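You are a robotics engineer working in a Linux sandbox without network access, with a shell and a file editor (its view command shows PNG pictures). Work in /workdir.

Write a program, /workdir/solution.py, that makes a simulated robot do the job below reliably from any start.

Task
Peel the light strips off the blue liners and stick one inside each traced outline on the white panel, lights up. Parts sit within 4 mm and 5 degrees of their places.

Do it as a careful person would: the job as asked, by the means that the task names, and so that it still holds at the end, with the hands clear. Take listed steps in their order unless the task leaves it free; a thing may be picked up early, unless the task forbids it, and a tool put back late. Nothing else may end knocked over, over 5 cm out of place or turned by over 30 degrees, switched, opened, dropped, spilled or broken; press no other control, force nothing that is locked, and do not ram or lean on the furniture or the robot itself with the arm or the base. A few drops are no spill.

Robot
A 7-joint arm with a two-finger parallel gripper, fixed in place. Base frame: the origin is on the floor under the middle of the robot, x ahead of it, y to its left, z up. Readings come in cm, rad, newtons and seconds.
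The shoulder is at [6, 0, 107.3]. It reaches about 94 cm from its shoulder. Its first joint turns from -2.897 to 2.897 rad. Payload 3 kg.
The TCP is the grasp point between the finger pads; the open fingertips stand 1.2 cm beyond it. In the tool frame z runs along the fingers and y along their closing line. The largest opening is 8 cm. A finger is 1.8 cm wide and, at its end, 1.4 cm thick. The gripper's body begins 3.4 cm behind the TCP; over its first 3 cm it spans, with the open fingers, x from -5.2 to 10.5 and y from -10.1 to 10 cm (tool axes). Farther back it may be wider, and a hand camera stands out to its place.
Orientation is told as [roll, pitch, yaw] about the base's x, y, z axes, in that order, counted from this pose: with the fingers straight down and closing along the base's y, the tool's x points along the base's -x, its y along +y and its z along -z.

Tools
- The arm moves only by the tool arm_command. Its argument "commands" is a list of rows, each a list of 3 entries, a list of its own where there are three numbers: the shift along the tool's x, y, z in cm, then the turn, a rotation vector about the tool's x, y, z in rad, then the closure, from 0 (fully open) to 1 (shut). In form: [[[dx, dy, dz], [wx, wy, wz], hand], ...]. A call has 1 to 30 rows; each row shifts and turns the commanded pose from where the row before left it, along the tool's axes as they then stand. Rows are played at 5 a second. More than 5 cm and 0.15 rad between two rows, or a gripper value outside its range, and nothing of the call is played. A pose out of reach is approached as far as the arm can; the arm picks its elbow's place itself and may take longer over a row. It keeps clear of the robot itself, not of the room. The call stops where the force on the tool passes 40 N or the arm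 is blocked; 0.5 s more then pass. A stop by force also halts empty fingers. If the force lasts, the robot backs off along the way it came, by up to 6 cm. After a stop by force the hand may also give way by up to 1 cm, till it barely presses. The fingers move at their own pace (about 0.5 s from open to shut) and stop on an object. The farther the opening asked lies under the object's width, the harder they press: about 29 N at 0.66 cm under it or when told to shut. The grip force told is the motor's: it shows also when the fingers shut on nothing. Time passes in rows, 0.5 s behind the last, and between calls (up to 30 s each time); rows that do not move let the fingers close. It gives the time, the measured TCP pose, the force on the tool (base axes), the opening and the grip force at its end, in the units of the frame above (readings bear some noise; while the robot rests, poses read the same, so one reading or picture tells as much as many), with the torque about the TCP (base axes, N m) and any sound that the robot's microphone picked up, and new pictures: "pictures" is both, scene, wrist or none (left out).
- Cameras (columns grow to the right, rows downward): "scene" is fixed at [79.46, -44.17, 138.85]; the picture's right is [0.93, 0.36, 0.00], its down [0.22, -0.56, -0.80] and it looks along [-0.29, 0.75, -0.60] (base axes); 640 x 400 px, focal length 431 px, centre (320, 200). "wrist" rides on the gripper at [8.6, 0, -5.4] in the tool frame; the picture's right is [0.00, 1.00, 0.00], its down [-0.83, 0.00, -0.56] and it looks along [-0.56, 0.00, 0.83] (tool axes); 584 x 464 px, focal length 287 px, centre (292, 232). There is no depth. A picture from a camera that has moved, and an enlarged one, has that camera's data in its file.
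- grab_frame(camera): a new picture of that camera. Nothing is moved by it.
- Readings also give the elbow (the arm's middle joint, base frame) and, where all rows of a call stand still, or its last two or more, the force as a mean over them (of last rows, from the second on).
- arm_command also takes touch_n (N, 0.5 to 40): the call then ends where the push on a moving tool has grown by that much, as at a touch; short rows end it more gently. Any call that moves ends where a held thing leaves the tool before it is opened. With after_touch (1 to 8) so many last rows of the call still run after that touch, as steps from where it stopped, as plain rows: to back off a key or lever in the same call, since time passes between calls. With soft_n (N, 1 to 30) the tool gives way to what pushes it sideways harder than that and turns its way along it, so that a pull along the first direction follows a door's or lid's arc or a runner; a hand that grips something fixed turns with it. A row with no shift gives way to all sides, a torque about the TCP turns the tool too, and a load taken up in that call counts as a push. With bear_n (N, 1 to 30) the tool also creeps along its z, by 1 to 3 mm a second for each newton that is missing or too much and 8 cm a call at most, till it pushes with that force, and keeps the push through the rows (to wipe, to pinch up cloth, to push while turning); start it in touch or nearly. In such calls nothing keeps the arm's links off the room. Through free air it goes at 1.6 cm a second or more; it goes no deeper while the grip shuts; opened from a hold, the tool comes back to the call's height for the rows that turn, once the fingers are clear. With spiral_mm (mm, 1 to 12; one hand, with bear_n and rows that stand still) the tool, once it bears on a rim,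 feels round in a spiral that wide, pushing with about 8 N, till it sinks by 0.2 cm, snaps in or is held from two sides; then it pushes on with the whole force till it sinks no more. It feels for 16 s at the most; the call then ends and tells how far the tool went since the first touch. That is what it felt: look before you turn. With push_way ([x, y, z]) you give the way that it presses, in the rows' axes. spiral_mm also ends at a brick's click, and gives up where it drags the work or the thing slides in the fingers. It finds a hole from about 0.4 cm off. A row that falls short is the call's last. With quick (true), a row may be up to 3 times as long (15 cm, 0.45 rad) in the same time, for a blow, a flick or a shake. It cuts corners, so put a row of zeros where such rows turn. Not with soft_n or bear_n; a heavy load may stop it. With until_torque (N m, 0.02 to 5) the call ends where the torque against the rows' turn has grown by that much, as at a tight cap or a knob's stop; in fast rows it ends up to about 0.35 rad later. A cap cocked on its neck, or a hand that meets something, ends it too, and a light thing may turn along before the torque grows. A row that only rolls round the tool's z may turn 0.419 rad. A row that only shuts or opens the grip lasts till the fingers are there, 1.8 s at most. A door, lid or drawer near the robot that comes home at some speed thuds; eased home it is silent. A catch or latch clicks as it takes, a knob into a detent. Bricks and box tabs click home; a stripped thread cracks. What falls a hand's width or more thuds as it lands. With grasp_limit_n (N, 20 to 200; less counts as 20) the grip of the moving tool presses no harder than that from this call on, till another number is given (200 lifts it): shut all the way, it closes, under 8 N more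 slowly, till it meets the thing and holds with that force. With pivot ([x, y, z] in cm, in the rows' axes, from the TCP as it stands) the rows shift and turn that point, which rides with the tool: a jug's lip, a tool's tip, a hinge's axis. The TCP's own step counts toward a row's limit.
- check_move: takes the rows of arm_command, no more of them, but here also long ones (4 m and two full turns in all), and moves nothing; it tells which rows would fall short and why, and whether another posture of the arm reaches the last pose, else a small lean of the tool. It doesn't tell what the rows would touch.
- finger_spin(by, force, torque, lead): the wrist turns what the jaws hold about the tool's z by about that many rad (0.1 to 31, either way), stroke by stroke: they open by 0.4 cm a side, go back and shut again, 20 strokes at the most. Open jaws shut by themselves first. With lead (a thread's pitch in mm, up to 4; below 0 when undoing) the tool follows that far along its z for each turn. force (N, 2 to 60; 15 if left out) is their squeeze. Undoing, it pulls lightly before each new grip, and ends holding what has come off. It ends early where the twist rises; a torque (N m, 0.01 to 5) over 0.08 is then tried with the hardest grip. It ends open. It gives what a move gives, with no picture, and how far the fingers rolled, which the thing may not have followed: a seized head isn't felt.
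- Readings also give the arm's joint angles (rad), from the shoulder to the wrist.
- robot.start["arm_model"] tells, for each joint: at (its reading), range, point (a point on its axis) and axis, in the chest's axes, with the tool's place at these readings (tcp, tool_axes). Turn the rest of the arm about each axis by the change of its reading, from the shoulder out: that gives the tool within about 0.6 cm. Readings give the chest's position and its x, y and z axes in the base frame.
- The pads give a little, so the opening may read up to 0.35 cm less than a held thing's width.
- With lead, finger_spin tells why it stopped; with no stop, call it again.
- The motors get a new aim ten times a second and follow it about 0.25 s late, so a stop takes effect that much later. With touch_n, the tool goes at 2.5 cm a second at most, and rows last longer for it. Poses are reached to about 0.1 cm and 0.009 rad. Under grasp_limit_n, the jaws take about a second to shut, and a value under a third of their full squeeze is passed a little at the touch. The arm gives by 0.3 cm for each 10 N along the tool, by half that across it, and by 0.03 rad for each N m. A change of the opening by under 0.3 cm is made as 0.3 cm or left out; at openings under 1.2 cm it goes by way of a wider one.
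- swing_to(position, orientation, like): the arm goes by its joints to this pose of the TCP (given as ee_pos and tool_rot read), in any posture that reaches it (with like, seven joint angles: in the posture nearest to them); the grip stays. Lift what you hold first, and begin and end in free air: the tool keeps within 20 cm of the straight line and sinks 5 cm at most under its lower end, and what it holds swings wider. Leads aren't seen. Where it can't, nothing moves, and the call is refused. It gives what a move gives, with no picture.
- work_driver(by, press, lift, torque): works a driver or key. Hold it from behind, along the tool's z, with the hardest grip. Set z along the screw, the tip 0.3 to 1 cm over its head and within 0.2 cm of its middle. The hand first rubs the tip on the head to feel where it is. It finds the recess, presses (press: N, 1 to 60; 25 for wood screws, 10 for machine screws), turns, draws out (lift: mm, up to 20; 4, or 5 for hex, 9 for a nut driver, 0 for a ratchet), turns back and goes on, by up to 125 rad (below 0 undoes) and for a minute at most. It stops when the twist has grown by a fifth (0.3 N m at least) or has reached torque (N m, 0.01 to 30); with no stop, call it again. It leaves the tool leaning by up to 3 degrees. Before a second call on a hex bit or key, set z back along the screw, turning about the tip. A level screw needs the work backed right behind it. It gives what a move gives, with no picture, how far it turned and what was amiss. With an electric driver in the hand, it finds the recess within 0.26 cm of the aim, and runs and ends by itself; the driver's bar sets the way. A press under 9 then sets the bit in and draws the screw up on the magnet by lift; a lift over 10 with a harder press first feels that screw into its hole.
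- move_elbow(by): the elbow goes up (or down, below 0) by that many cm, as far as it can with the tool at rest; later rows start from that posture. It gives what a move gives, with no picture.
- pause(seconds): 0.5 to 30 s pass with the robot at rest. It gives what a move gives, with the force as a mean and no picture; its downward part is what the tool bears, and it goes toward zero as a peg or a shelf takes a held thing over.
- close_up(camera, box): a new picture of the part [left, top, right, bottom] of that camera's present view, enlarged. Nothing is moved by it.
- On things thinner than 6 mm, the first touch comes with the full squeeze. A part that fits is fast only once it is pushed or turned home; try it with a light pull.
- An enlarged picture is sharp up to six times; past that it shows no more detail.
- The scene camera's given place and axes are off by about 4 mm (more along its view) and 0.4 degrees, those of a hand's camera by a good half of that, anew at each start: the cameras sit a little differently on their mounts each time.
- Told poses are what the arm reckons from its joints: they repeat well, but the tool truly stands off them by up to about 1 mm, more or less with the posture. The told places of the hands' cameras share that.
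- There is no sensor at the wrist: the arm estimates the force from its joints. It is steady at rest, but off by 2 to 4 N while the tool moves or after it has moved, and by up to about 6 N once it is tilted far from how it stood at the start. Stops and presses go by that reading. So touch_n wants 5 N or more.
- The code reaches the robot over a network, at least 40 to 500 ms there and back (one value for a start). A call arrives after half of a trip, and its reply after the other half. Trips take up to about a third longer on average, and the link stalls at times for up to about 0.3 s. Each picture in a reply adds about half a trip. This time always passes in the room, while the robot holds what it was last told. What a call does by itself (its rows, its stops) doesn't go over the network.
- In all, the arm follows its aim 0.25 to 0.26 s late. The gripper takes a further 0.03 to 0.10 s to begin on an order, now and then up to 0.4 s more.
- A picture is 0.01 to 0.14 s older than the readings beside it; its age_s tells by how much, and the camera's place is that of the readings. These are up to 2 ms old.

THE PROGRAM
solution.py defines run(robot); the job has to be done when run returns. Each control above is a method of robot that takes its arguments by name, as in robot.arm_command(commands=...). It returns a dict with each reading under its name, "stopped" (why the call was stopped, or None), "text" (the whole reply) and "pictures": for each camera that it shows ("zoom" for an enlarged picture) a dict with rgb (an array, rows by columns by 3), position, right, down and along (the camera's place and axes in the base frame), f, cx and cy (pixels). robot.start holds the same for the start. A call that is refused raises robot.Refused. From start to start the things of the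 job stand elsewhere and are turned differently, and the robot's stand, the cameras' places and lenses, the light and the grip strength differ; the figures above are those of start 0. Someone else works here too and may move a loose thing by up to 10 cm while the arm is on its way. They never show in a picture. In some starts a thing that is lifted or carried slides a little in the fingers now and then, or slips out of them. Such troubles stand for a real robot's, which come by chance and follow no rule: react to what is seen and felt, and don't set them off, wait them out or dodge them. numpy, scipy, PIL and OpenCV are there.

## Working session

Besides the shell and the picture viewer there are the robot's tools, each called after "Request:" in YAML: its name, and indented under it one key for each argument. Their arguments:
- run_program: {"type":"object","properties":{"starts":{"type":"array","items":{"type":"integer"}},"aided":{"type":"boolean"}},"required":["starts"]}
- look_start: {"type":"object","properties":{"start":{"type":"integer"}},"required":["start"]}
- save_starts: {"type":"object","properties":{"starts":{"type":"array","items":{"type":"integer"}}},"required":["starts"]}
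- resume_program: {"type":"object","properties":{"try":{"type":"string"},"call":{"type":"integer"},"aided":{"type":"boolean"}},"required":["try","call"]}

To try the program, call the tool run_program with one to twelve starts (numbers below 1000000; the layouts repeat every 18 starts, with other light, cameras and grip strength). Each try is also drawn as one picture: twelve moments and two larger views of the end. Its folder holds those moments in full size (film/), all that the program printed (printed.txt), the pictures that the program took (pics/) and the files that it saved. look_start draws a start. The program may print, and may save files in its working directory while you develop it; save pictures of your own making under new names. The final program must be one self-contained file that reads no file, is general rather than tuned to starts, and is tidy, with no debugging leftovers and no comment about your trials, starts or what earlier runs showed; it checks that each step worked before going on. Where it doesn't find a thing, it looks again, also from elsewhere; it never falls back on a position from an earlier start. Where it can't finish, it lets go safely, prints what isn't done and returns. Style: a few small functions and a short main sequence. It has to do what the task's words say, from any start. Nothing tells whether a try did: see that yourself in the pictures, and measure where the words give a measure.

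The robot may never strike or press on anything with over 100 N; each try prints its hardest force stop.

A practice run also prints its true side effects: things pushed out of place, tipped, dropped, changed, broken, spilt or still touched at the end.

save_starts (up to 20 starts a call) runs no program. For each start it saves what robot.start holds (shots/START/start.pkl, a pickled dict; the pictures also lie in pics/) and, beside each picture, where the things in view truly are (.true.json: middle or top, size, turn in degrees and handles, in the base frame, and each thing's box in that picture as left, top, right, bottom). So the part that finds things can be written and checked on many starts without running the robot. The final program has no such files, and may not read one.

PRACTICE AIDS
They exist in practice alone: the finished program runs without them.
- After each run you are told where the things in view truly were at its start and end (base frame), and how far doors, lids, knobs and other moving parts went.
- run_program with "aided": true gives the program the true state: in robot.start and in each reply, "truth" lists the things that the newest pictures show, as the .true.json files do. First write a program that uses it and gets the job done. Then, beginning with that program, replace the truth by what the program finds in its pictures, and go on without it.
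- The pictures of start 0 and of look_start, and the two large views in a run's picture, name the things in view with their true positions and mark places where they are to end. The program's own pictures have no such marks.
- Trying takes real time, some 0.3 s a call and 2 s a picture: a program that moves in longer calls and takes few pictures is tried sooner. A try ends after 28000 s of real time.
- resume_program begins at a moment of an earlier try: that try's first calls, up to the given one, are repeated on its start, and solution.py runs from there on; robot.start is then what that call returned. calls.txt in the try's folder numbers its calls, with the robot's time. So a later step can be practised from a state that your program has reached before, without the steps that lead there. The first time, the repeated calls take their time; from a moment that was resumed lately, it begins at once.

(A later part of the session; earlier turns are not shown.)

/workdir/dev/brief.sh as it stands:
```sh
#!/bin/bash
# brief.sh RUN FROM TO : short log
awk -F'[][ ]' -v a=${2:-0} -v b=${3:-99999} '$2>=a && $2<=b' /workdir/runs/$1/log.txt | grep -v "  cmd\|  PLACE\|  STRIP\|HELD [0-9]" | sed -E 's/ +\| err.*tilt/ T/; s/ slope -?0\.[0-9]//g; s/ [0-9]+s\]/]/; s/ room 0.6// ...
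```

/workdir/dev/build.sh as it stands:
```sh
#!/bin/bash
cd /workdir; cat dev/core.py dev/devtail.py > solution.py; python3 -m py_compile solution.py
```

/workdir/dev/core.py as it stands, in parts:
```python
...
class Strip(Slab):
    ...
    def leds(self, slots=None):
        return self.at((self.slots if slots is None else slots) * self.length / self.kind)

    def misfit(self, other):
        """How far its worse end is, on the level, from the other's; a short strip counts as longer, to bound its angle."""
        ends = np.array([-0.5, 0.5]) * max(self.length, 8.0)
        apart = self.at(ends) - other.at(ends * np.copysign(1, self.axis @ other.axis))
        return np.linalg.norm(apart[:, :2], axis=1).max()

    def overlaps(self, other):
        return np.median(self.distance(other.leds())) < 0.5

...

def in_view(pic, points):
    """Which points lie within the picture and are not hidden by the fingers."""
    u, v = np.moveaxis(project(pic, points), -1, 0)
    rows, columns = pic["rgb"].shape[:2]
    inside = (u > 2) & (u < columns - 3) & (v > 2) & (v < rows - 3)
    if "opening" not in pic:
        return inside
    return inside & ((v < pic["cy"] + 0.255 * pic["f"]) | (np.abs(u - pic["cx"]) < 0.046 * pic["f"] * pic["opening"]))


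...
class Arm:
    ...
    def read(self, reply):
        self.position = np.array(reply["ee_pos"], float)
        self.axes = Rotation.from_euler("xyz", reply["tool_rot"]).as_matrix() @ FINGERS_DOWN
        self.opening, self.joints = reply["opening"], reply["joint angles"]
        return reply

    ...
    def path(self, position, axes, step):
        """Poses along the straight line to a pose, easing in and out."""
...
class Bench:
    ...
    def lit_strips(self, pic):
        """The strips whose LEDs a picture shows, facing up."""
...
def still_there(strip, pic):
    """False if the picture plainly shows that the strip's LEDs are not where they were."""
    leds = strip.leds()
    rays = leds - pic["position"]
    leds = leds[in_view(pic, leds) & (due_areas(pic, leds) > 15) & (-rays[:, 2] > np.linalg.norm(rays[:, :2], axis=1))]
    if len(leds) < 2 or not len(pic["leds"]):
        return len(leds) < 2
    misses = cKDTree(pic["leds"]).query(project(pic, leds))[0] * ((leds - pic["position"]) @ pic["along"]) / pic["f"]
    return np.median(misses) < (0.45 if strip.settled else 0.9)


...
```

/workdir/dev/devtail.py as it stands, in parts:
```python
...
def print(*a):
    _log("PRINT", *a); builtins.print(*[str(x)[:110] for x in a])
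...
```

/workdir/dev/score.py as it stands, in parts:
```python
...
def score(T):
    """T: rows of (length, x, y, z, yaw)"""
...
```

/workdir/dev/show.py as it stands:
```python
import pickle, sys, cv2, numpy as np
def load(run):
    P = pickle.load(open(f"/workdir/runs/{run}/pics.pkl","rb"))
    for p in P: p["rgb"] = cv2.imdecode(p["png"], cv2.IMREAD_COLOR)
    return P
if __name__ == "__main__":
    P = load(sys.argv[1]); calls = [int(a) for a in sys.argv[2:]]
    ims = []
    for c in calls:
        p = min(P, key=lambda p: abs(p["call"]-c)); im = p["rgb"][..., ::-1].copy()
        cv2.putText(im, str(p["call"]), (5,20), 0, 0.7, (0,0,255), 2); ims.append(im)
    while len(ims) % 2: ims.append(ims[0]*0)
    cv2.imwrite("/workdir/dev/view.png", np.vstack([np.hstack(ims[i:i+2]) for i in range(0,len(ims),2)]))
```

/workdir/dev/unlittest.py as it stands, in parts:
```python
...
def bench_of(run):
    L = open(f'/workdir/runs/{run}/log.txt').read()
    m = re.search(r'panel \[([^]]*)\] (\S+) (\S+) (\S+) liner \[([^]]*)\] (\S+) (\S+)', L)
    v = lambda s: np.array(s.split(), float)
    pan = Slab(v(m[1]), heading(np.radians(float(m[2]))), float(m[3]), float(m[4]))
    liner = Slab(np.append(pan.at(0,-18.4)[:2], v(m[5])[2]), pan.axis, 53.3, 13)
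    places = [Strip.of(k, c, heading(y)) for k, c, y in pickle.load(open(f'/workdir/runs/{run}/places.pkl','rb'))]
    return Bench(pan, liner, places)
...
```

View /workdir/dev/view.png

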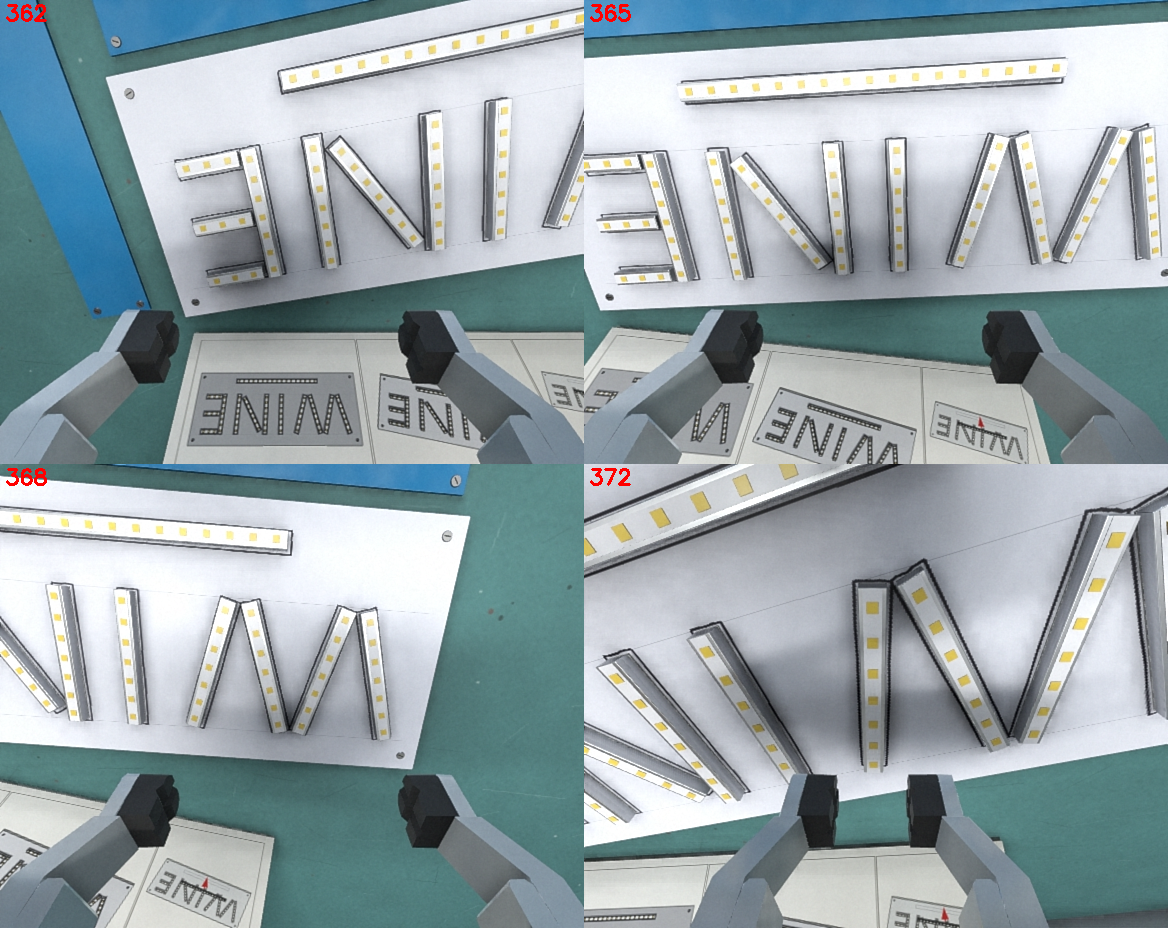

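```bash
cd /workdir; python3 - <<'E'
s=open('dev/core.py').read()
def sub(a,b,n=1):
    global s
    assert s.count(a)==n,(a,s.count(a))
    s=s.replace(a,b)
sub('''def in_view(pic, points):
    """Which points lie within the picture and are not hidden by the fingers."""''','''def in_view(pic, points, margin=2):
    """Which points lie within the picture, by a margin in pixels, and are not hidden by the fingers."""''')
sub('''(u > 2) & (u < columns - 3) & (v > 2) & (v < rows - 3)''','''(u > margin) & (u < columns - 1 - margin) & (v > margin) & (v < rows - 1 - margin)''')
sub('''leds[in_view(pic, leds) & (due''','''leds[in_view(pic, leds, 15) & (due''')
open('dev/core.py','w').write(s)
E
bash dev/build.sh
python3 - <<'E'
import sys,subprocess; sys.path.insert(0,'/workdir/dev')
from unlittest import *
import core_v2
b=bench_of('020_start8'); P=load('020_start8')
s=min(b.places,key=lambda p:np.linalg.norm(p.centre[:2]-[47.5,44.4])); s.settled=True
for p in P[-11:]:
    l=s.leds(); print(p['call'], still_there(s,p), in_view(p,l).sum(), in_view(p,l,15).sum(), [round(x.misfit(s),2) for x in b.lit_strips(p) if x.overlaps(s) or s.overlaps(x)])
E
cat > dev/odd.sh <<'E'
#!/bin/bash
# odd.sh RUN... : score and whatever was out of the ordinary
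cd /workdir
for r in "$@"; do python3 dev/score.py $r; bash dev/brief.sh $r 0 99999 125 | grep -v "INSPECT.*lit T 0 misfit 0.[01] \|INSPECT.* lit T [0-9] misfit \([0-9][0-9]\|[3-9]\)\|TAKE.*goal PLACE\|SURVEY\|REVIEW open 0\|13 of 13\|SEARCH ended \[\] \[\]\|PLAN"; done
E
```

```text
362 True 3 1 []
365 True 7 7 [np.float64(0.12)]
368 True 7 7 [np.float64(0.13)]
372 True 7 7 [np.float64(0.1)]
377 True 3 1 []
380 True 7 7 [np.float64(0.14)]
383 True 7 7 [np.float64(0.15)]
387 True 7 7 [np.float64(0.09)]
392 True 3 1 []
395 True 7 7 [np.float64(0.15)]
398 True 7 7 [np.float64(0.14)]
```

Request:
run_program:
  starts: [6,46,47,48,49,50,51,53]
  aided: true

```text
start 6: the program ran to its end; ended at 439 s after 346 calls; force stops 0; side effects: none; picture: runs/021_start6/film.png
truly, at the start (base frame, cm): long light strip middle [10.7, 41.2, 74.5], turned -49.0 degrees; long light strip middle [48.6, 3.3, 74.5], turned -50.0 degrees; long light strip middle [28.1, 35.1, 74.8], turned 45.0 degrees; long light strip middle [39.9, 23.3, 74.8], turned 45.0 degrees; long light strip middle [13.3, 51.2, 74.5], turned 45.0 degrees; long light strip middle [53.3, 10.9, 74.8], turned 46.0 degrees; long light strip middle [34.0, 29.2, 74.8], turned 45.0 degrees; long light strip middle [24.2, 36.3, 74.8], turned 51.0 degrees; long light strip middle [31.0, 32.2, 74.8], turned 45.0 degrees; short light strip middle [16.3, 49.1, 74.5], turned -112.0 degrees; short light strip middle [36.4, 14.8, 74.5], turned -30.0 degrees; short light strip middle [50.6, 16.7, 74.8], turned 110.0 degrees; underline light strip middle [73.9, 16.3, 74.8], turned 29.0 degrees
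truly, at the end (base frame, cm): long light strip middle [58.9, 33.3, 75.5], turned -135.0 degrees; long light strip middle [52.3, 39.9, 75.5], turned 45.0 degrees; long light strip middle [34.4, 57.8, 75.5], turned 61.0 degrees; long light strip middle [48.7, 43.4, 75.5], turned 45.0 degrees; long light strip middle [62.3, 29.9, 75.5], turned 45.0 degrees; long light strip middle [55.7, 36.6, 75.5], turned 77.0 degrees; long light strip middle [44.2, 48.1, 75.5], turned 29.0 degrees; long light strip middle [37.7, 54.6, 75.5], turned 29.0 degrees; long light strip middle [40.9, 51.4, 75.5], turned 61.0 degrees; short light strip middle [61.4, 24.0, 75.5], turned 134.0 degrees; short light strip middle [64.9, 27.5, 75.5], turned -45.0 degrees; short light strip middle [68.4, 30.8, 75.5], turned 135.0 degrees; underline light strip middle [43.0, 35.2, 75.5], turned -45.0 degrees
13 of 13 outlines hold their strips.

start 46: the program ran to its end; ended at 2451 s after 1672 calls; force stops 0; side effects: none; picture: runs/021_start46/film.png
truly, at the start (base frame, cm): long light strip middle [22.3, 59.4, 74.5], turned 38.0 degrees; long light strip middle [67.7, 16.6, 74.8], turned 44.0 degrees; long light strip middle [38.7, 45.7, 74.8], turned 45.0 degrees; long light strip middle [50.6, 33.9, 74.8], turned 45.0 degrees; long light strip middle [30.0, 43.3, 74.5], turned 130.0 degrees; long light strip middle [59.5, 20.9, 74.8], turned 60.0 degrees; long light strip middle [26.3, 53.3, 74.8], turned 34.0 degrees; long light strip middle [53.5, 30.9, 74.8], turned 45.0 degrees; long light strip middle [40.0, 33.2, 74.5], turned -44.0 degrees; short light strip middle [33.8, 48.1, 74.8], turned -126.0 degrees; short light strip middle [63.8, 17.6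, 74.7], turned 36.0 degrees; short light strip middle [47.6, 36.8, 74.8], turned 45.0 degrees; underline light strip middle [86.4, 26.9, 74.8], turned 72.0 degrees
truly, at the end (base frame, cm): long light strip middle [66.2, 47.2, 75.5], turned 77.0 degrees; long light strip middle [69.5, 44.1, 75.5], turned 45.0 degrees; long light strip middle [45.0, 68.4, 75.5], turned 61.0 degrees; long light strip middle [51.4, 62.0, 75.5], turned 65.0 degrees; long light strip middle [72.9, 40.5, 75.5], turned 45.0 degrees; long light strip middle [62.9, 50.4, 75.5], turned 45.0 degrees; long light strip middle [59.4, 54.0, 75.5], turned 45.0 degrees; long light strip middle [52.3, 60.9, 75.5], turned 66.0 degrees; long light strip middle [48.2, 65.2, 75.5], turned 29.0 degrees; short light strip middle [78.8, 41.5, 75.5], turned -46.0 degrees; short light strip middle [72.0, 34.6, 75.5], turned -45.0 degrees; short light strip middle [75.3, 38.0, 75.5], turned 135.0 degrees; underline light strip middle [53.7, 45.9, 75.5], turned 135.0 degrees
stopped in row 14: the held thing left the tool; the commanded pose is now the measured one; looking again
another strip lies in the way; looking again
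stopped in row 2: the held thing left the tool; the commanded pose is now the measured one; looking again
the strip came down on something; looking again
a finger came down on something; looking again
a finger came down on something; looking again
a finger came down on something; looking again
a finger came down on something; looking again
a finger came down on something; looking again
a finger came down on something; looking again
a finger came down on something; looking again
a finger came down on something; looking again
a finger came down on something; looking again
a finger came down on something; looking again
a finger came down on something; looking again
a finger came down on something; looking again
a finger came down on something; looking again
a finger came down on something; looking again
a finger came down on something; looking again
a finger came down on something; looking again
a finger came down on something; looking again
a finger came down on something; looking again
a finger came down on something; looking again
another strip lies in the way; looking again
another strip lies in the way; looking again
the strip came down on something; looking again
the strip came down on something; looking again
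the strip came down on something; looking again
the strip came down on something; looking again
the strip came down on something; looking again
the strip came down on something; looking again
the strip came down on something; looking again
the strip came down on something; looking again
Not done: the long outline at [51.5 61.9] holds no well placed strip.
Not done: the long outline at [54.8 58.6] holds no well placed strip.
11 of 13 outlines hold their strips.

start 47: the program ran to its end; ended at 496 s after 374 calls; force stops 0; side effects: none; picture: runs/021_start47/film.png
truly, at the start (base frame, cm): long light strip middle [21.3, 58.1, 74.5], turned 15.0 degrees; long light strip middle [82.5, 13.9, 74.5], turned -91.0 degrees; long light strip middle [34.0, 49.9, 74.8], turned -74.0 degrees; long light strip middle [48.1, 32.2, 74.8], turned -129.0 degrees; long light strip middle [21.2, 43.7, 74.5], turned -44.0 degrees; long light strip middle [59.4, 13.4, 74.8], turned -91.0 degrees; long light strip middle [41.1, 36.3, 74.8], turned 45.0 degrees; long light strip middle [50.0, 27.4, 74.8], turned 45.0 degrees; long light strip middle [38.1, 39.3, 74.8], turned 45.0 degrees; short light strip middle [27.6, 47.5, 74.8], turned -26.0 degrees; short light strip middle [58.2, 24.3, 74.8], turned -61.0 degrees; short light strip middle [44.0, 34.4, 74.8], turned 61.0 degrees; underline light strip middle [75.1, 20.0, 74.8], turned 45.0 degrees
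truly, at the end (base frame, cm): long light strip middle [41.5, 64.9, 75.5], turned 61.0 degrees; long light strip middle [59.4, 47.0, 75.5], turned -135.0 degrees; long light strip middle [69.4, 36.8, 75.5], turned -135.0 degrees; long light strip middle [65.8, 40.5, 75.5], turned -135.0 degrees; long light strip middle [48.1, 58.3, 75.5], turned -119.0 degrees; long light strip middle [55.9, 50.6, 75.5], turned -135.0 degrees; long light strip middle [62.6, 43.7, 75.5], turned 77.0 degrees; long light strip middle [51.3, 55.2, 75.5], turned 29.0 degrees; long light strip middle [44.7, 61.7, 75.5], turned 29.0 degrees; short light strip middle [68.5, 31.0, 75.5], turned -45.0 degrees; short light strip middle [75.3, 37.9, 75.5], turned -45.0 degrees; short light strip middle [71.9, 34.5, 75.5], turned 134.0 degrees; underline light strip middle [50.2, 42.3, 75.5], turned -45.0 degrees
Not done: a short strip is left over at [67.3 11.4].
13 of 13 outlines hold their strips.

start 48: the program ran to its end; ended at 452 s after 379 calls; force stops 0; side effects: none; picture: runs/021_start48/film.png
truly, at the start (base frame, cm): long light strip middle [28.2, 54.4, 74.7], turned 121.0 degrees; long light strip middle [63.5, 8.2, 74.5], turned 61.0 degrees; long light strip middle [38.0, 41.4, 74.8], turned 50.0 degrees; long light strip middle [50.6, 26.8, 74.8], turned 45.0 degrees; long light strip middle [32.9, 42.5, 74.8], turned -125.0 degrees; long light strip middle [59.9, 14.4, 74.8], turned -122.0 degrees; long light strip middle [57.8, 23.2, 74.8], turned 36.0 degrees; long light strip middle [53.5, 23.8, 74.8], turned 45.0 degrees; long light strip middle [41.6, 35.7, 74.8], turned 45.0 degrees; short light strip middle [21.1, 48.0, 74.5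], turned 17.0 degrees; short light strip middle [41.3, 26.5, 74.8], turned 57.0 degrees; short light strip middle [50.3, 34.3, 74.8], turned -43.0 degrees; underline light strip middle [82.9, 19.5, 74.8], turned -145.0 degrees
truly, at the end (base frame, cm): long light strip middle [45.1, 61.2, 75.5], turned 61.0 degrees; long light strip middle [62.9, 43.4, 75.5], turned 45.0 degrees; long light strip middle [66.2, 40.2, 75.5], turned 77.0 degrees; long light strip middle [54.7, 51.5, 75.5], turned 29.0 degrees; long light strip middle [48.3, 58.0, 75.5], turned -151.0 degrees; long light strip middle [59.4, 47.0, 75.5], turned -135.0 degrees; long light strip middle [69.4, 36.9, 75.5], turned 45.0 degrees; long light strip middle [72.9, 33.4, 75.5], turned 44.0 degrees; long light strip middle [51.6, 54.7, 75.5], turned 61.0 degrees; short light strip middle [72.0, 27.4, 75.5], turned -45.0 degrees; short light strip middle [75.4, 30.9, 75.5], turned 136.0 degrees; short light strip middle [79.0, 34.4, 75.5], turned -45.0 degrees; underline light strip middle [53.7, 38.8, 75.5], turned 135.0 degrees
the fingers did not find the strip; looking again
13 of 13 outlines hold their strips.

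start 49: the program ran to its end; ended at 546 s after 387 calls; force stops 1, the hardest at 40 N; side effects: none; picture: runs/021_start49/film.png
truly, at the start (base frame, cm): long light strip middle [52.4, 25.8, 74.8], turned -45.0 degrees; long light strip middle [49.7, -15.2, 74.8], turned 0.0 degrees; long light strip middle [49.7, 10.0, 74.8], turned 0.0 degrees; long light strip middle [49.7, -6.8, 74.8], turned 0.0 degrees; long light strip middle [49.7, 18.4, 74.8], turned 0.0 degrees; long light strip middle [47.3, -35.2, 74.8], turned 97.0 degrees; long light strip middle [49.7, 1.6, 74.8], turned 0.0 degrees; long light strip middle [49.7, -11.0, 74.8], turned 0.0 degrees; long light strip middle [49.7, 5.8, 74.8], turned 0.0 degrees; short light strip middle [49.7, 14.2, 74.8], turned 0.0 degrees; short light strip middle [42.1, -22.6, 74.5], turned 83.0 degrees; short light strip middle [49.7, -2.6, 74.8], turned 0.0 degrees; underline light strip middle [70.3, -33.7, 74.8], turned 18.0 degrees
truly, at the end (base frame, cm): long light strip middle [70.2, -18.0, 75.5], turned 0.0 degrees; long light strip middle [70.2, -8.4, 75.5], turned 32.0 degrees; long light strip middle [70.2, 16.9, 75.5], turned -16.0 degrees; long light strip middle [70.3, 1.2, 75.5], turned 0.0 degrees; long light strip middle [70.1, 21.4, 75.5], turned 16.0 degrees; long light strip middle [70.2, -13.1, 75.5], turned 180.0 degrees; long light strip middle [70.2, 7.7, 75.5], turned -16.0 degrees; long light strip middle [70.2, -3.8, 75.5], turned 0.0 degrees; long light strip middle [70.2, 12.2, 75.5], turned 16.0 degrees; short light strip middle [65.4, -21.5, 75.5], turned -90.0 degrees; short light strip middle [70.2, -21.6, 75.5], turned 90.0 degrees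; short light strip middle [75.1, -21.5, 75.5], turned 90.0 degrees; underline light strip middle [60.4, -0.5, 75.5], turned -90.0 degrees
stopped in row 5: the held thing left the tool; the commanded pose is now the measured one; looking again
13 of 13 outlines hold their strips.

start 50: the program ran to its end; ended at 486 s after 348 calls; force stops 0; side effects: none; picture: runs/021_start50/film.png
truly, at the start (base frame, cm): long light strip middle [25.3, 52.3, 74.8], turned 81.0 degrees; long light strip middle [56.0, 19.7, 74.8], turned 119.0 degrees; long light strip middle [38.7, 45.8, 74.8], turned 45.0 degrees; long light strip middle [50.6, 33.9, 74.8], turned 45.0 degrees; long light strip middle [27.1, 63.9, 74.7], turned -50.0 degrees; long light strip middle [67.9, 20.7, 74.5], turned 47.0 degrees; long light strip middle [41.8, 36.8, 74.8], turned 62.0 degrees; long light strip middle [53.5, 30.9, 74.8], turned 45.0 degrees; long light strip middle [41.6, 42.8, 74.8], turned 45.0 degrees; short light strip middle [29.7, 43.3, 74.5], turned -33.0 degrees; short light strip middle [59.1, 28.9, 74.8], turned 53.0 degrees; short light strip middle [47.6, 36.8, 74.8], turned 45.0 degrees; underline light strip middle [82.5, 16.1, 74.5], turned 51.0 degrees
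truly, at the end (base frame, cm): long light strip middle [51.5, 61.9, 75.5], turned 61.0 degrees; long light strip middle [62.9, 50.5, 75.5], turned -135.0 degrees; long light strip middle [48.3, 65.2, 75.5], turned 29.0 degrees; long light strip middle [54.8, 58.6, 75.5], turned 29.0 degrees; long light strip middle [44.9, 68.4, 75.5], turned -119.0 degrees; long light strip middle [73.0, 40.4, 75.5], turned 45.0 degrees; long light strip middle [66.2, 47.3, 75.5], turned 77.0 degrees; long light strip middle [59.5, 54.1, 75.5], turned 45.0 degrees; long light strip middle [69.5, 44.0, 75.5], turned 45.0 degrees; short light strip middle [78.9, 41.4, 75.5], turned 135.0 degrees; short light strip middle [75.6, 38.0, 75.5], turned 135.0 degrees; short light strip middle [72.0, 34.5, 75.5], turned 135.0 degrees; underline light strip middle [53.7, 45.9, 75.5], turned -45.0 degrees
13 of 13 outlines hold their strips.

start 51: the program ran to its end; ended at 1863 s after 1343 calls; force stops 0; side effects: none; picture: runs/021_start51/film.png
truly, at the start (base frame, cm): long light strip middle [29.8, 40.5, 74.8], turned 45.0 degrees; long light strip middle [59.9, 6.4, 74.8], turned 74.0 degrees; long light strip middle [36.0, 31.5, 74.8], turned -94.0 degrees; long light strip middle [50.6, 19.7, 74.8], turned 45.0 degrees; long light strip middle [26.4, 31.7, 74.5], turned 136.0 degrees; long light strip middle [64.8, -2.0, 74.5], turned -89.0 degrees; long light strip middle [44.6, 25.7, 74.8], turned 45.0 degrees; long light strip middle [53.5, 16.8, 74.8], turned 45.0 degrees; long light strip middle [45.0, 20.7, 74.8], turned 42.0 degrees; short light strip middle [27.9, 49.3, 74.5], turned -103.0 degrees; short light strip middle [78.9,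 0.2, 74.5], turned -102.0 degrees; short light strip middle [35.0, 22.3, 74.5], turned 134.0 degrees; underline light strip middle [80.1, 13.5, 74.8], turned 44.0 degrees
truly, at the end (base frame, cm): long light strip middle [45.0, 54.3, 75.5], turned 61.0 degrees; long light strip middle [63.0, 36.4, 75.5], turned 45.0 degrees; long light strip middle [48.4, 51.1, 75.5], turned -151.0 degrees; long light strip middle [54.9, 44.4, 75.5], turned 29.0 degrees; long light strip middle [69.6, 29.8, 75.5], turned 45.0 degrees; long light strip middle [66.2, 33.1, 75.5], turned -103.0 degrees; long light strip middle [51.6, 47.7, 75.5], turned 61.0 degrees; long light strip middle [59.4, 39.9, 75.5], turned 45.0 degrees; long light strip middle [73.1, 26.3, 75.5], turned 45.0 degrees; short light strip middle [72.1, 20.4, 75.5], turned -45.0 degrees; short light strip middle [79.1, 27.4, 75.5], turned -45.0 degrees; short light strip middle [75.6, 23.9, 75.5], turned 135.0 degrees; underline light strip middle [53.7, 31.8, 75.5], turned -45.0 degrees; lettering leaflet middle [74.1, 63.2, 87.3], turned -45.0 degrees
stopped in row 9: the held thing left the tool; the commanded pose is now the measured one; looking again
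stopped in row 14: the held thing left the tool; the commanded pose is now the measured one; looking again
Not done: the long outline at [59.6 39.9] holds no well placed strip.
Not done: the underline outline at [53.8 31.7] holds no well placed strip.
Not done: a short strip is left over at [61.7 42.4].
11 of 13 outlines hold their strips.

start 53: the program ran to its end; ended at 469 s after 384 calls; force stops 0; side effects: none; picture: runs/021_start53/film.png
truly, at the start (base frame, cm): long light strip middle [26.2, 44.1, 74.8], turned 45.0 degrees; long light strip middle [54.7, 15.6, 74.8], turned 74.0 degrees; long light strip middle [20.7, 50.3, 74.5], turned 58.0 degrees; long light strip middle [47.0, 23.3, 74.8], turned 45.0 degrees; long light strip middle [29.2, 41.1, 74.8], turned 45.0 degrees; long light strip middle [63.0, 10.2, 74.8], turned -108.0 degrees; long light strip middle [34.3, 32.5, 74.8], turned 50.0 degrees; long light strip middle [50.0, 20.3, 74.8], turned 45.0 degrees; long light strip middle [38.1, 32.2, 74.8], turned 45.0 degrees; short light strip middle [35.0, 39.5, 74.8], turned -150.0 degrees; short light strip middle [75.7, 7.5, 74.7], turned 76.0 degrees; short light strip middle [44.0, 26.2, 74.8], turned 45.0 degrees; underline light strip middle [75.1, 12.9, 74.8], turned 45.0 degrees
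truly, at the end (base frame, cm): long light strip middle [41.5, 57.8, 75.5], turned 61.0 degrees; long light strip middle [59.4, 39.9, 75.5], turned 45.0 degrees; long light strip middle [48.0, 51.3, 75.5], turned 61.0 degrees; long light strip middle [51.3, 48.1, 75.5], turned 30.0 degrees; long light strip middle [44.8, 54.5, 75.5], turned 29.0 degrees; long light strip middle [62.6, 36.7, 75.5], turned -103.0 degrees; long light strip middle [69.5, 29.9, 75.5], turned 45.0 degrees; long light strip middle [55.7, 43.4, 75.5], turned 45.0 degrees; long light strip middle [65.9, 33.5, 75.5], turned 45.0 degrees; short light strip middle [68.5, 24.0, 75.5], turned 136.0 degrees; short light strip middle [75.4, 30.9, 75.5], turned 136.0 degrees; short light strip middle [71.9, 27.4, 75.5], turned 135.0 degrees; underline light strip middle [50.2, 35.3, 75.5], turned -45.0 degrees
stopped in row 15: the held thing left the tool; the commanded pose is now the measured one; looking again
13 of 13 outlines hold their strips.
```

```bash
cd /workdir; bash dev/odd.sh 021_start6 021_start47 021_start48 021_start49 021_start50 021_start53; echo; bash dev/brief.sh 021_start46 60 480 125
```

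```text
021_start6 OK  n=13 origin 5.5,55.4 bias [-0.02  0.03] worst 0.15 cm (#10) 1.0 deg z [75.5]
021_start47 OK  n=13 origin 5.5,65.4 bias [-0.02  0.02] worst 0.13 cm (#1) 1.0 deg z [75.5]
[41] INSPECT None None misfit None map 13 expected 7[21.3 58.1 74.8] 15.3
[41] SEARCH for [7]
[273] INSPECT 3[71.8 34.4 75.8] -43.0 lit T 0 misfit 0.2 map 14 
[374] PRINT Not done: a short strip is left over at [67.3 11.4].
021_start48 OK  n=13 origin 10.5,65.4 bias [ 0.01 -0.02] worst 0.12 cm (#0) 1.0 deg z [75.5]
[266] UNLIT 3[21.1 47.8 74.9] 16.5 T 0
[266] INSPECT 3[21.1 47.8 74.9] 16.5 UNLIT T 0 misfit 55.4 map 13 
[266] TAKE 3[21.1 47.8 74.9] 16.5 cost 1.7 side goal ASIDE 3[53.4 13.2 75.2] -45.0
[272] PRINT the fingers did not find the strip; looking again
[274] SEARCH for [3]
[348] INSPECT 17[53.8 38.6 75.9] -45.5 lit T 0 misfit 0.2 map 13 
021_start49 OK  n=13 origin 0.5,60.4 bias [0.03 0.01] worst 0.14 cm (#0) 0.3 deg z [75.5]
[34] SEARCH for [17]
[271] INSPECT 3[ 70.1 -21.3 75.8] 89.1 lit T 0 misfit 0.2 map 13 
[300] PRINT stopped in row 5: the held thing left the tool; the commanded pose is now the measured one; looking again
[302] SEARCH for [3]
021_start50 OK  n=13 origin 5.5,70.4 bias [-0.    0.02] worst 0.15 cm (#10) 0.3 deg z [75.5]
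021_start53 OK  n=13 origin 10.5,60.4 bias [-0.03  0.04] worst 0.16 cm (#4) 1.0 deg z [75.5]
[238] INSPECT 3[75.2 30.7 75.8] -41.4 lit T 0 misfit 0.4 map 13 
[266] PRINT stopped in row 15: the held thing left the tool; the commanded pose is now the measured one; looking again
[268] SEARCH for [3]
[280] INSPECT None None misfit None map 13 expected 3[66.9 27.1 75.9] 121.7

[66] INSPECT 7[44.9 68.3 75.9] 60.8 lit T 0 misfit 0.0 map 14 
[69] INSPECT 7[26.2 53.2 75.2 ] 33.9 lit T 0 misfit 24.5 map 14 
[69] TAKE 7[26.2 53.2 75.2 ] 33.9 cost 0.3 side goal PLACE 7[48.2 65.1 75.9] 29.1
[88] INSPECT 7[48.3 65.1 75.9] 29.4 lit T 0 misfit 0.0 map 14 
[91] INSPECT 7[50.5 33.8 75.2] 45.0 lit T 0 misfit 20.7 map 14 
[91] TAKE 7[50.5 33.8 75.2] 45.0 cost 0.1 side goal PLACE 7[51.5 61.8 75.9] 61.0
[110] INSPECT 7[51.5 61.9 75.9] 61.1 lit T 0 misfit 0.0 map 14 
[113] INSPECT 7[53.5 30.8 75.2] 45.0 lit T 0 misfit 20.5 map 14 
[113] TAKE 7[53.5 30.8 75.2] 45.0 cost 0.2 side goal PLACE 7[54.7 58.6 75.9] 29.3
[132] INSPECT 7[54.7 58.6 75.9] 29.3 lit T 0 misfit 0.0 map 14 
[135] INSPECT 7[39.9 33.1 74.9] -44.1 lit T 0 misfit 33.9 map 14 
[135] TAKE 7[39.9 33.1 74.9] -44.1 cost 0.6 side goal PLACE 7[59.3 54.0 75.9] 44.8
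[143] PRINT stopped in row 14: the held thing left the tool; the commanded pose is now the measured one; looking again
[149] INSPECT 7[29.9 43.2 74.9] 129.9 lit T 0 misfit 33.3 map 13 
[149] TAKE 7[29.9 43.2 74.9] 129.9 cost 0.5 side goal PLACE 7[59.3 54.0 75.9] 44.8
[160] STRAY 2
[171] PRINT another strip lies in the way; looking again
[175] INSPECT 7[57.4 52.4 75.9] 35.6 lit T 0 misfit 2.7 map 14 
[175] TAKE 7[57.4 52.4 75.9] 35.6 cost 0.1 side goal PLACE 7[59.3 54.0 75.9] 44.8
[194] INSPECT 7[59.4 54. 75.9] 44.9 lit T 0 misfit 0.0 map 14 
[197] INSPECT 7[59.4 20.8 75.1] 60.3 lit T 0 misfit 23.8 map 14 
[197] TAKE 7[59.4 20.8 75.1] 60.3 cost 0.2 side goal PLACE 7[62.9 50.4 75.9] 44.9
[218] INSPECT 7[62.8 50.4 75.9] 44.6 lit T 0 misfit 0.1 map 14 
[221] INSPECT 7[22.3 59.3 74.9] 37.8 lit T 0 misfit 25.5 map 14 
[221] TAKE 7[22.3 59.3 74.9] 37.8 cost 0.5 side goal PLACE 7[66.1 47.2 75.9] 77.1
[241] INSPECT 7[66.1 47.1 75.9] 77.3 lit T 0 misfit 0.1 map 14 
[244] INSPECT 7[67.6 16.5 75.1] 44.2 lit T 0 misfit 24.4 map 14 
[244] TAKE 7[67.6 16.5 75.1] 44.2 cost 1.6 side offset 2.5 pitch -4 roll 0 goal PLACE 7[69.4 43.9 75.9] 44.9
[263] INSPECT 7[69.4 44.0 75.9] 44.5 lit T 0 misfit 0.0 map 14 
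[267] INSPECT 3[63.8 17.5 75.1 ] 36.4 lit T 11 misfit 23.6 map 14 
[267] TAKE 3[63.8 17.5 75.1 ] 36.4 cost 4.9 ends pitch 24 roll 0 goal PLACE 3[78.8 41.4 75.9] -45.1
[272] PRINT stopped in row 2: the held thing left the tool; the commanded pose is now the measured one; looking again
[274] SEARCH for [3]
[279] UNLIT 3[64.2 17.7 74.9] -132.8 T 90
[279] SEARCH ended [] ['7[53.9 30.4 75.2] -45.0 T 90']
[283] INSPECT 3[33.8 48.0 75.2] 54.4 lit T 0 misfit 45.2 map 14 
[283] TAKE 3[33.8 48.0 75.2] 54.4 cost 5.0 ends pitch 24 roll 0 goal PLACE 3[78.8 41.4 75.9] 134.9
[305] INSPECT 3[78.8 41.4 75.9] 134.7 lit T 0 misfit 0.0 map 14 
[308] INSPECT 3[47.5 36.8 75.1] 45.1 lit T 0 misfit 25.6 map 14 
[308] TAKE 3[47.5 36.8 75.1] 45.1 cost 1.3 ends pitch -4 roll 0 goal PLACE 3[75.3 37.9 75.9] 134.8
[333] INSPECT 3[75.3 37.9 75.9] -45.0 lit T 0 misfit 0.1 map 14 
[337] UNLIT 3[64.3 17.7 74.9] -133.0 T 90
[337] INSPECT 3[64.3 17.7 74.9] -133.0 UNLIT T 90 misfit 21.4 map 14 
[337] TAKE 3[64.3 17.7 74.9] -133.0 cost 1.7 side goal ASIDE 3[49.1 24.6 75.2] 135.0
[350] ROLLED
[355] INSPECT 3[49.9 25.6 75.2] -44.9 lit T 1 misfit 23.7 map 14 
[355] TAKE 3[49.9 25.6 75.2] -44.9 cost 0.2 ends goal PLACE 3[71.9 34.5 75.9] -44.7
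[375] INSPECT 3[71.9 34.5 75.9] 135.0 lit T 0 misfit 0.0 map 14 
[379] INSPECT 7[54.0 30.3 75.2 ] -44.7 lit T 0 misfit 25.1 map 14 
[379] TAKE 7[54.0 30.3 75.2 ] -44.7 cost 1.9 side offset -2.5 goal PLACE 7[72.9 40.4 75.9] 44.8
[398] INSPECT 7[72.8 40.5 75.9] 44.6 lit T 0 misfit 0.1 map 14 
[401] INSPECT 17[86.4 26.8 75.2] 72.4 slope 1.2 lit T 2 misfit 49.4 map 13 
[401] TAKE 17[86.4 26.8 75.2] 72.4 slope 1.2 cost 7.1 side offset -8.0 pitch -12 roll 0 goal PLACE 17[53.6 45.8 75.9] -45.0
[432] PRINT the strip came down on something; looking again
[436] INSPECT 7[52.2 60.8 75.9] 66.4 lit T 0 misfit 1.7 map 13 
[436] TAKE 7[52.2 60.8 75.9] 66.4 cost 41.3 side room -0.6 goal ASIDE 7[58.9 25.4 75.2] -45.0
[447] PRINT a finger came down on something; looking again
[453] INSPECT 7[52.2 60.8 75.9] 66.4 lit T 0 misfit 1.7 map 13 
[453] TAKE 7[52.2 60.8 75.9] 66.4 cost 41.2 side room -0.6 offset -1.5 goal ASIDE 7[58.9 25.4 75.2] -45.0
[464] PRINT a finger came down on something; looking again
[470] INSPECT 7[52.2 60.8 75.9] 66.4 lit T 0 misfit 1.7 map 13 
[470] TAKE 7[52.2 60.8 75.9] 66.4 cost 41.3 side room -0.6 offset -3.0 goal ASIDE 7[58.9 25.4 75.2] -45.0
```

```bash
cd /workdir; awk -F'[][ ]' '$2>=401 && $2<=436' runs/021_start46/log.txt | sed -E 's/ q \[[^]]*\]//' | cut -c1-210; python3 dev/show.py 021_start46 401 413 432 436
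```

```text
[401 591s] INSPECT 17[86.43 26.83 75.22] yaw 72.4 slope 1.2 lit  | err [ 0.03 -0.07 -0.08] 0.4 tilt 2 misfit 49.45 map 13 
[401 591s] TAKE 17[86.43 26.83 75.22] yaw 72.4 slope 1.2 cost 7.1 side room 0.6 offset -8.0 pitch -12 roll 0 goal PLACE 17[53.64 45.88 75.97] yaw -45.0 slope 0.0 room 0.6
[402 594s]   cmd 4 [83.94, 18.88, 78.04] [-0.002, -0.208, 1.262] F [0.3, 0.6, 0.0] op 2.4 
[403 596s]   cmd 1 [83.9, 18.94, 77.51] [-0.002, -0.208, 1.262] F [-0.1, 1.7, 1.2] op 2.4 
[404 597s]   cmd 1 [83.99, 18.92, 76.85] [0.007, -0.204, 1.269] F [0.6, 0.9, 0.0] op 2.4 
[405 599s]   cmd 7 [83.91, 19.06, 75.61] [0.007, -0.204, 1.271] F [-0.1, -0.5, 1.4] op 2.4 
[406 600s]   cmd 1 [83.92, 19.05, 75.63] [0.007, -0.204, 1.269] F [0.0, -0.6, 1.7] op 1.1 
[407 602s]   cmd 3 [83.84, 19.02, 80.95] [0.007, -0.202, 1.269] F [1.7, 1.2, -0.4] op 1.1 
[408 603s]   cmd 2 [80.92, 16.09, 80.93] [0.005, -0.211, 1.269] F [0.5, 2.4, -0.2] op 1.1 
[409 608s]   cmd 22 [45.05, 48.83, 80.87] [-0.003, -0.183, -0.778] F [0.9, 0.7, -0.9] op 1.1 
[410 609s]   cmd 2 [47.86, 51.59, 81.01] [0.0, -0.187, -0.779] F [-1.5, 1.5, -0.8] op 1.1 
[412 610s] HELD 17[53.01 46.44 80.06] yaw -45.1 slope -5.2  | err [-0.69  0.64 -0.44] -0.1 tilt 1 slid [ 0.92 -0.06  0.21] [ 1.25 -0.1   5.34]
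[413 612s]   cmd 1 [48.43, 51.15, 81.04] [-0.005, -0.276, -0.778] F [-1.0, 2.0, -1.6] op 1.1 
[415 613s] HELD 17[53.56 45.94 80.51] yaw -45.3 slope -1.4  | err [-0.74  0.64 -0.79] -0.3 tilt 5 slid [ 0.11 -0.03  0.21] [ 0.32 -0.1   1.09]
[416 615s]   cmd 1 [48.47, 51.01, 77.88] [0.004, -0.298, -0.775] F [0.8, 1.7, -2.2] op 1.1 
[417 616s]   cmd 1 [48.48, 51.01, 77.67] [0.003, -0.297, -0.775] F [0.3, 1.6, -1.3] op 1.1 
[418 618s]   cmd 10 [48.55, 51.12, 77.04] [0.004, -0.298, -0.774] F [-1.2, 1.8, -0.7] op 1.1 stopped in row 6: the force on the tool changed by as much as was asked; the commanded pose now lies on the row's lin
[419 619s]   cmd 7 [48.55, 51.1, 76.94] [-0.002, -0.297, -0.771] F [-1.5, 2.4, 0.1] op 1.1 stopped in row 4: the force on the tool changed by as much as was asked; the commanded pose now lies on the row's line,
[420 621s]   cmd 2 [48.53, 51.01, 80.94] [-0.004, -0.297, -0.771] F [1.0, 2.5, -0.6] op 1.1 
[421 627s]   cmd 30 [47.78, 37.81, 81.01] [0.028, -0.146, 2.134] F [0.7, 1.2, -0.5] op 1.1 
[422 629s]   cmd 3 [47.7, 36.82, 81.02] [0.002, -0.182, 2.352] F [0.7, 2.6, 0.6] op 1.1 
[423 630s]   cmd 1 [47.78, 36.74, 77.44] [-0.002, -0.178, 2.37] F [-0.3, 2.5, 0.0] op 1.1 
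[424 630s]   cmd 1 [47.82, 36.6, 77.12] [-0.005, -0.185, 2.37] F [-1.1, 1.6, 0.5] op 1.1 
[425 633s]   cmd 10 [47.78, 36.65, 76.04] [0.002, -0.192, 2.363] F [-0.7, 3.7, 0.2] op 1.1 stopped in row 7: the force on the tool changed by as much as was asked; the commanded pose now lies on the row's line,
[426 634s]   cmd 5 [47.81, 36.65, 75.94] [-0.005, -0.188, 2.363] F [-0.6, 2.3, 0.5] op 1.1 stopped in row 2: the force on the tool changed by as much as was asked; the commanded pose now lies on the row's line,
[427 635s]   cmd 1 [47.8, 36.68, 75.96] [0.0, -0.181, 2.363] F [0.5, 3.1, 0.5] op 2.0 
[428 637s]   cmd 5 [47.79, 36.52, 86.99] [0.0, -0.181, 2.362] F [0.9, 2.1, -0.6] op 2.0 
[429 638s]   cmd 1 [47.84, 36.53, 87.0] [0.0, -0.181, 2.362] F [1.0, 2.1, -0.1] op 8.0 
[430 642s]   cmd 17 [51.38, 54.31, 91.34] [0.0, 0.297, 0.827] F [-1.4, 3.0, -0.7] op 8.0 
[432 644s] PRINT the strip came down on something; looking again
[433 646s]   cmd 1 [51.36, 54.3, 91.34] [0.0, 0.297, 0.831] F [-2.1, 3.1, -1.6] op 2.41 
[434 648s]   cmd 6 [52.19, 60.92, 82.46] [0.005, 0.002, 1.159] F [-0.1, 0.9, -0.3] op 2.41 
[436 649s] INSPECT 7[52.28 60.84 75.95] yaw 66.4 slope -0.0 lit  | err [-0.02 -0.06 -0.05] 0.4 tilt 0 misfit 1.76 map 13 
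[436 649s] TAKE 7[52.28 60.84 75.95] yaw 66.4 slope -0.0 cost 41.3 side room -0.64 offset 0.0 pitch 0 roll 0 goal ASIDE 7[58.94 25.47 75.21] yaw -45.0 slope -0.0 room 0.6
```

View /workdir/dev/view.png

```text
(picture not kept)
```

```bash
cd /workdir; bash dev/brief.sh 021_start51 130 300 125 | grep -v "misfit [0-9][0-9]"; echo ...; bash dev/brief.sh 021_start51 1290 1400 125; echo; grep -n "passed\|40 N" runs/021_start49/log.txt | head -3 | cut -c1-330; grep "STRIP" runs/021_start47/log.txt runs/021_start46/log.txt | grep " 3\[" | cut -c1-170
```

```text
[131] INSPECT 7[51.6 47.6 75.9] 61.0 lit T 0 misfit 0.1 map 14 
[134] TAKE 7[50.7 19.6 75.1] 44.9 cost 0.2 side goal PLACE 7[54.9 44.4 75.8] 29.2
[153] INSPECT 7[54.9 44.3 75.9 ] 29.0 lit T 0 misfit 0.1 map 14 
[156] TAKE 7[53.6 16.7 75.2 ] 44.9 cost 0.2 side goal PLACE 7[59.5 39.8 75.8] 45.0
[175] INSPECT 7[59.5 39.8 75.8] 44.9 lit T 0 misfit 0.0 map 14 
[178] TAKE 7[60.0 6.3 75.1] 74.0 cost 0.5 side goal PLACE 7[63.1 36.3 75.8] 45.0
[197] INSPECT 7[63.1 36.3 75.9] 45.0 lit T 0 misfit 0.0 map 14 
[200] TAKE 7[64.8 -2.1 74.9] 90.6 cost 0.8 side goal PLACE 7[66.3 33.0 75.8] 76.9
[220] INSPECT 7[66.3 32.9 75.8] 77.2 lit T 0 misfit 0.0 map 14 
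[223] TAKE 7[26.5 31.7 74.8] 135.9 cost 0.9 side offset 0.5 goal PLACE 7[69.6 29.7 75.8] 45.0
[244] INSPECT 7[69.7 29.7 75.8] 45.2 lit T 0 misfit 0.1 map 14 
[251] TAKE 3[79.0 0. 74.8] 78.3 cost 0.3 ends goal PLACE 3[79.1 27.2 75.8] 135.0
[258] PRINT stopped in row 9: the held thing left the tool; the commanded pose is now the measured one; looking again
[260] SEARCH for [17]
[280] SEARCH ended [] []
[284] INSPECT 7[69.6 29.7 75.8] 45.3 lit T 0 misfit 0.0 map 14 
[287] INSPECT 7[66.3 32.9 75.8] 77.2 lit T 0 misfit 0.0 map 14 
[291] INSPECT 3[79.1 24.6 75.9 ] 129.3 lit T 0 misfit 2.8 map 14 
[291] TAKE 3[79.1 24.6 75.9 ] 129.3 cost 0.2 ends goal PLACE 3[79.1 27.2 75.8] 135.0
...
[1291] INSPECT 7[63.1 36.2 75.9 ] 45.1 lit T 0 misfit 0.0 map 13 
[1294] INSPECT 7[59.5 39.8 75.8] 45.0 lit T 0 misfit 0.0 map 13 
[1300] INSPECT None None misfit None map 12 expected 17[53.9 31.7 75.9] -45.3
[1300] SEARCH for [17]
[1334] SEARCH ended [] []
[1338] INSPECT 7[69.6 29.6 75.9] 45.2 lit T 0 misfit 0.1 map 14 
[1341] INSPECT 7[66.3 32.9 75.9 ] 77.2 lit T 0 misfit 0.1 map 14 
[1343] PRINT Not done: the long outline at [59.6 39.9] holds no well placed strip.
[1343] PRINT Not done: the underline outline at [53.8 31.7] holds no well placed strip.
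[1343] PRINT Not done: a short strip is left over at [61.7 42.4].
[1343] PRINT 11 of 13 outlines hold their strips.

235:[253 354s]   cmd 7 [42.0, -22.71, 75.49] [0.0, -0.005, -0.134] F [-0.2, 0.5, -0.6] op 6.23 q [-0.595, 0.408, 0.021, 2.592, -0.045, 0.138, -0.394] stops so far: 1, the hardest at 40 N|stopped in row 7: the force on the tool passed its limit at 40 N (the readings are from after the stop); the commanded pose is now the measured
236:[254 355s]   cmd 1 [41.99, -22.7, 75.49] [0.0, -0.003, -0.134] F [-0.4, 0.7, -1.4] op 6.19 q [-0.595, 0.408, 0.021, 2.592, -0.045, 0.138, -0.396] stops so far: 1, the hardest at 40 N|stopped in row 1: the force on the tool changed by as much as was asked; the commanded pose now lies on the row's line, as far along as the too
237:[255 356s]   cmd 1 [41.97, -22.7, 75.6] [0.0, -0.005, -0.136] F [-0.5, 0.6, -1.3] op 6.19 q [-0.593, 0.405, 0.019, 2.594, -0.047, 0.14, -0.394] stops so far: 1, the hardest at 40 N
runs/021_start47/log.txt:[34 50s]   STRIP 3[67.32 11.41 74.86] yaw 44.9 slope 0.0  | err [  9.12 -12.89  -0.44] -74.1 tilt 0
runs/021_start47/log.txt:[34 50s]   STRIP 3[27.66 47.47 75.18] yaw 154.0 slope -0.0  | err [ 0.06 -0.03 -0.12] 0.0 tilt 0
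runs/021_start47/log.txt:[34 50s]   STRIP 3[44.02 34.47 75.18] yaw 60.8 slope -0.0  | err [ 0.02  0.07 -0.12] -0.2 tilt 0
runs/021_start47/log.txt:[34 50s]   STRIP 3[58.16 24.32 75.16] yaw 119.6 slope 0.2  | err [-0.04  0.02 -0.14] 0.6 tilt 0
runs/021_start46/log.txt:[34 53s]   STRIP 3[63.86 17.57 75.06] yaw 35.5 slope -0.3  | err [ 0.06 -0.03 -0.14] -0.5 tilt 11
runs/021_start46/log.txt:[34 53s]   STRIP 3[33.75 48.09 75.21] yaw 54.2 slope -0.0  | err [-0.05 -0.01 -0.09] 0.2 tilt 0
runs/021_start46/log.txt:[34 53s]   STRIP 3[47.55 36.83 75.21] yaw 44.9 slope 0.0  | err [-0.05  0.03 -0.09] -0.1 tilt 0
```

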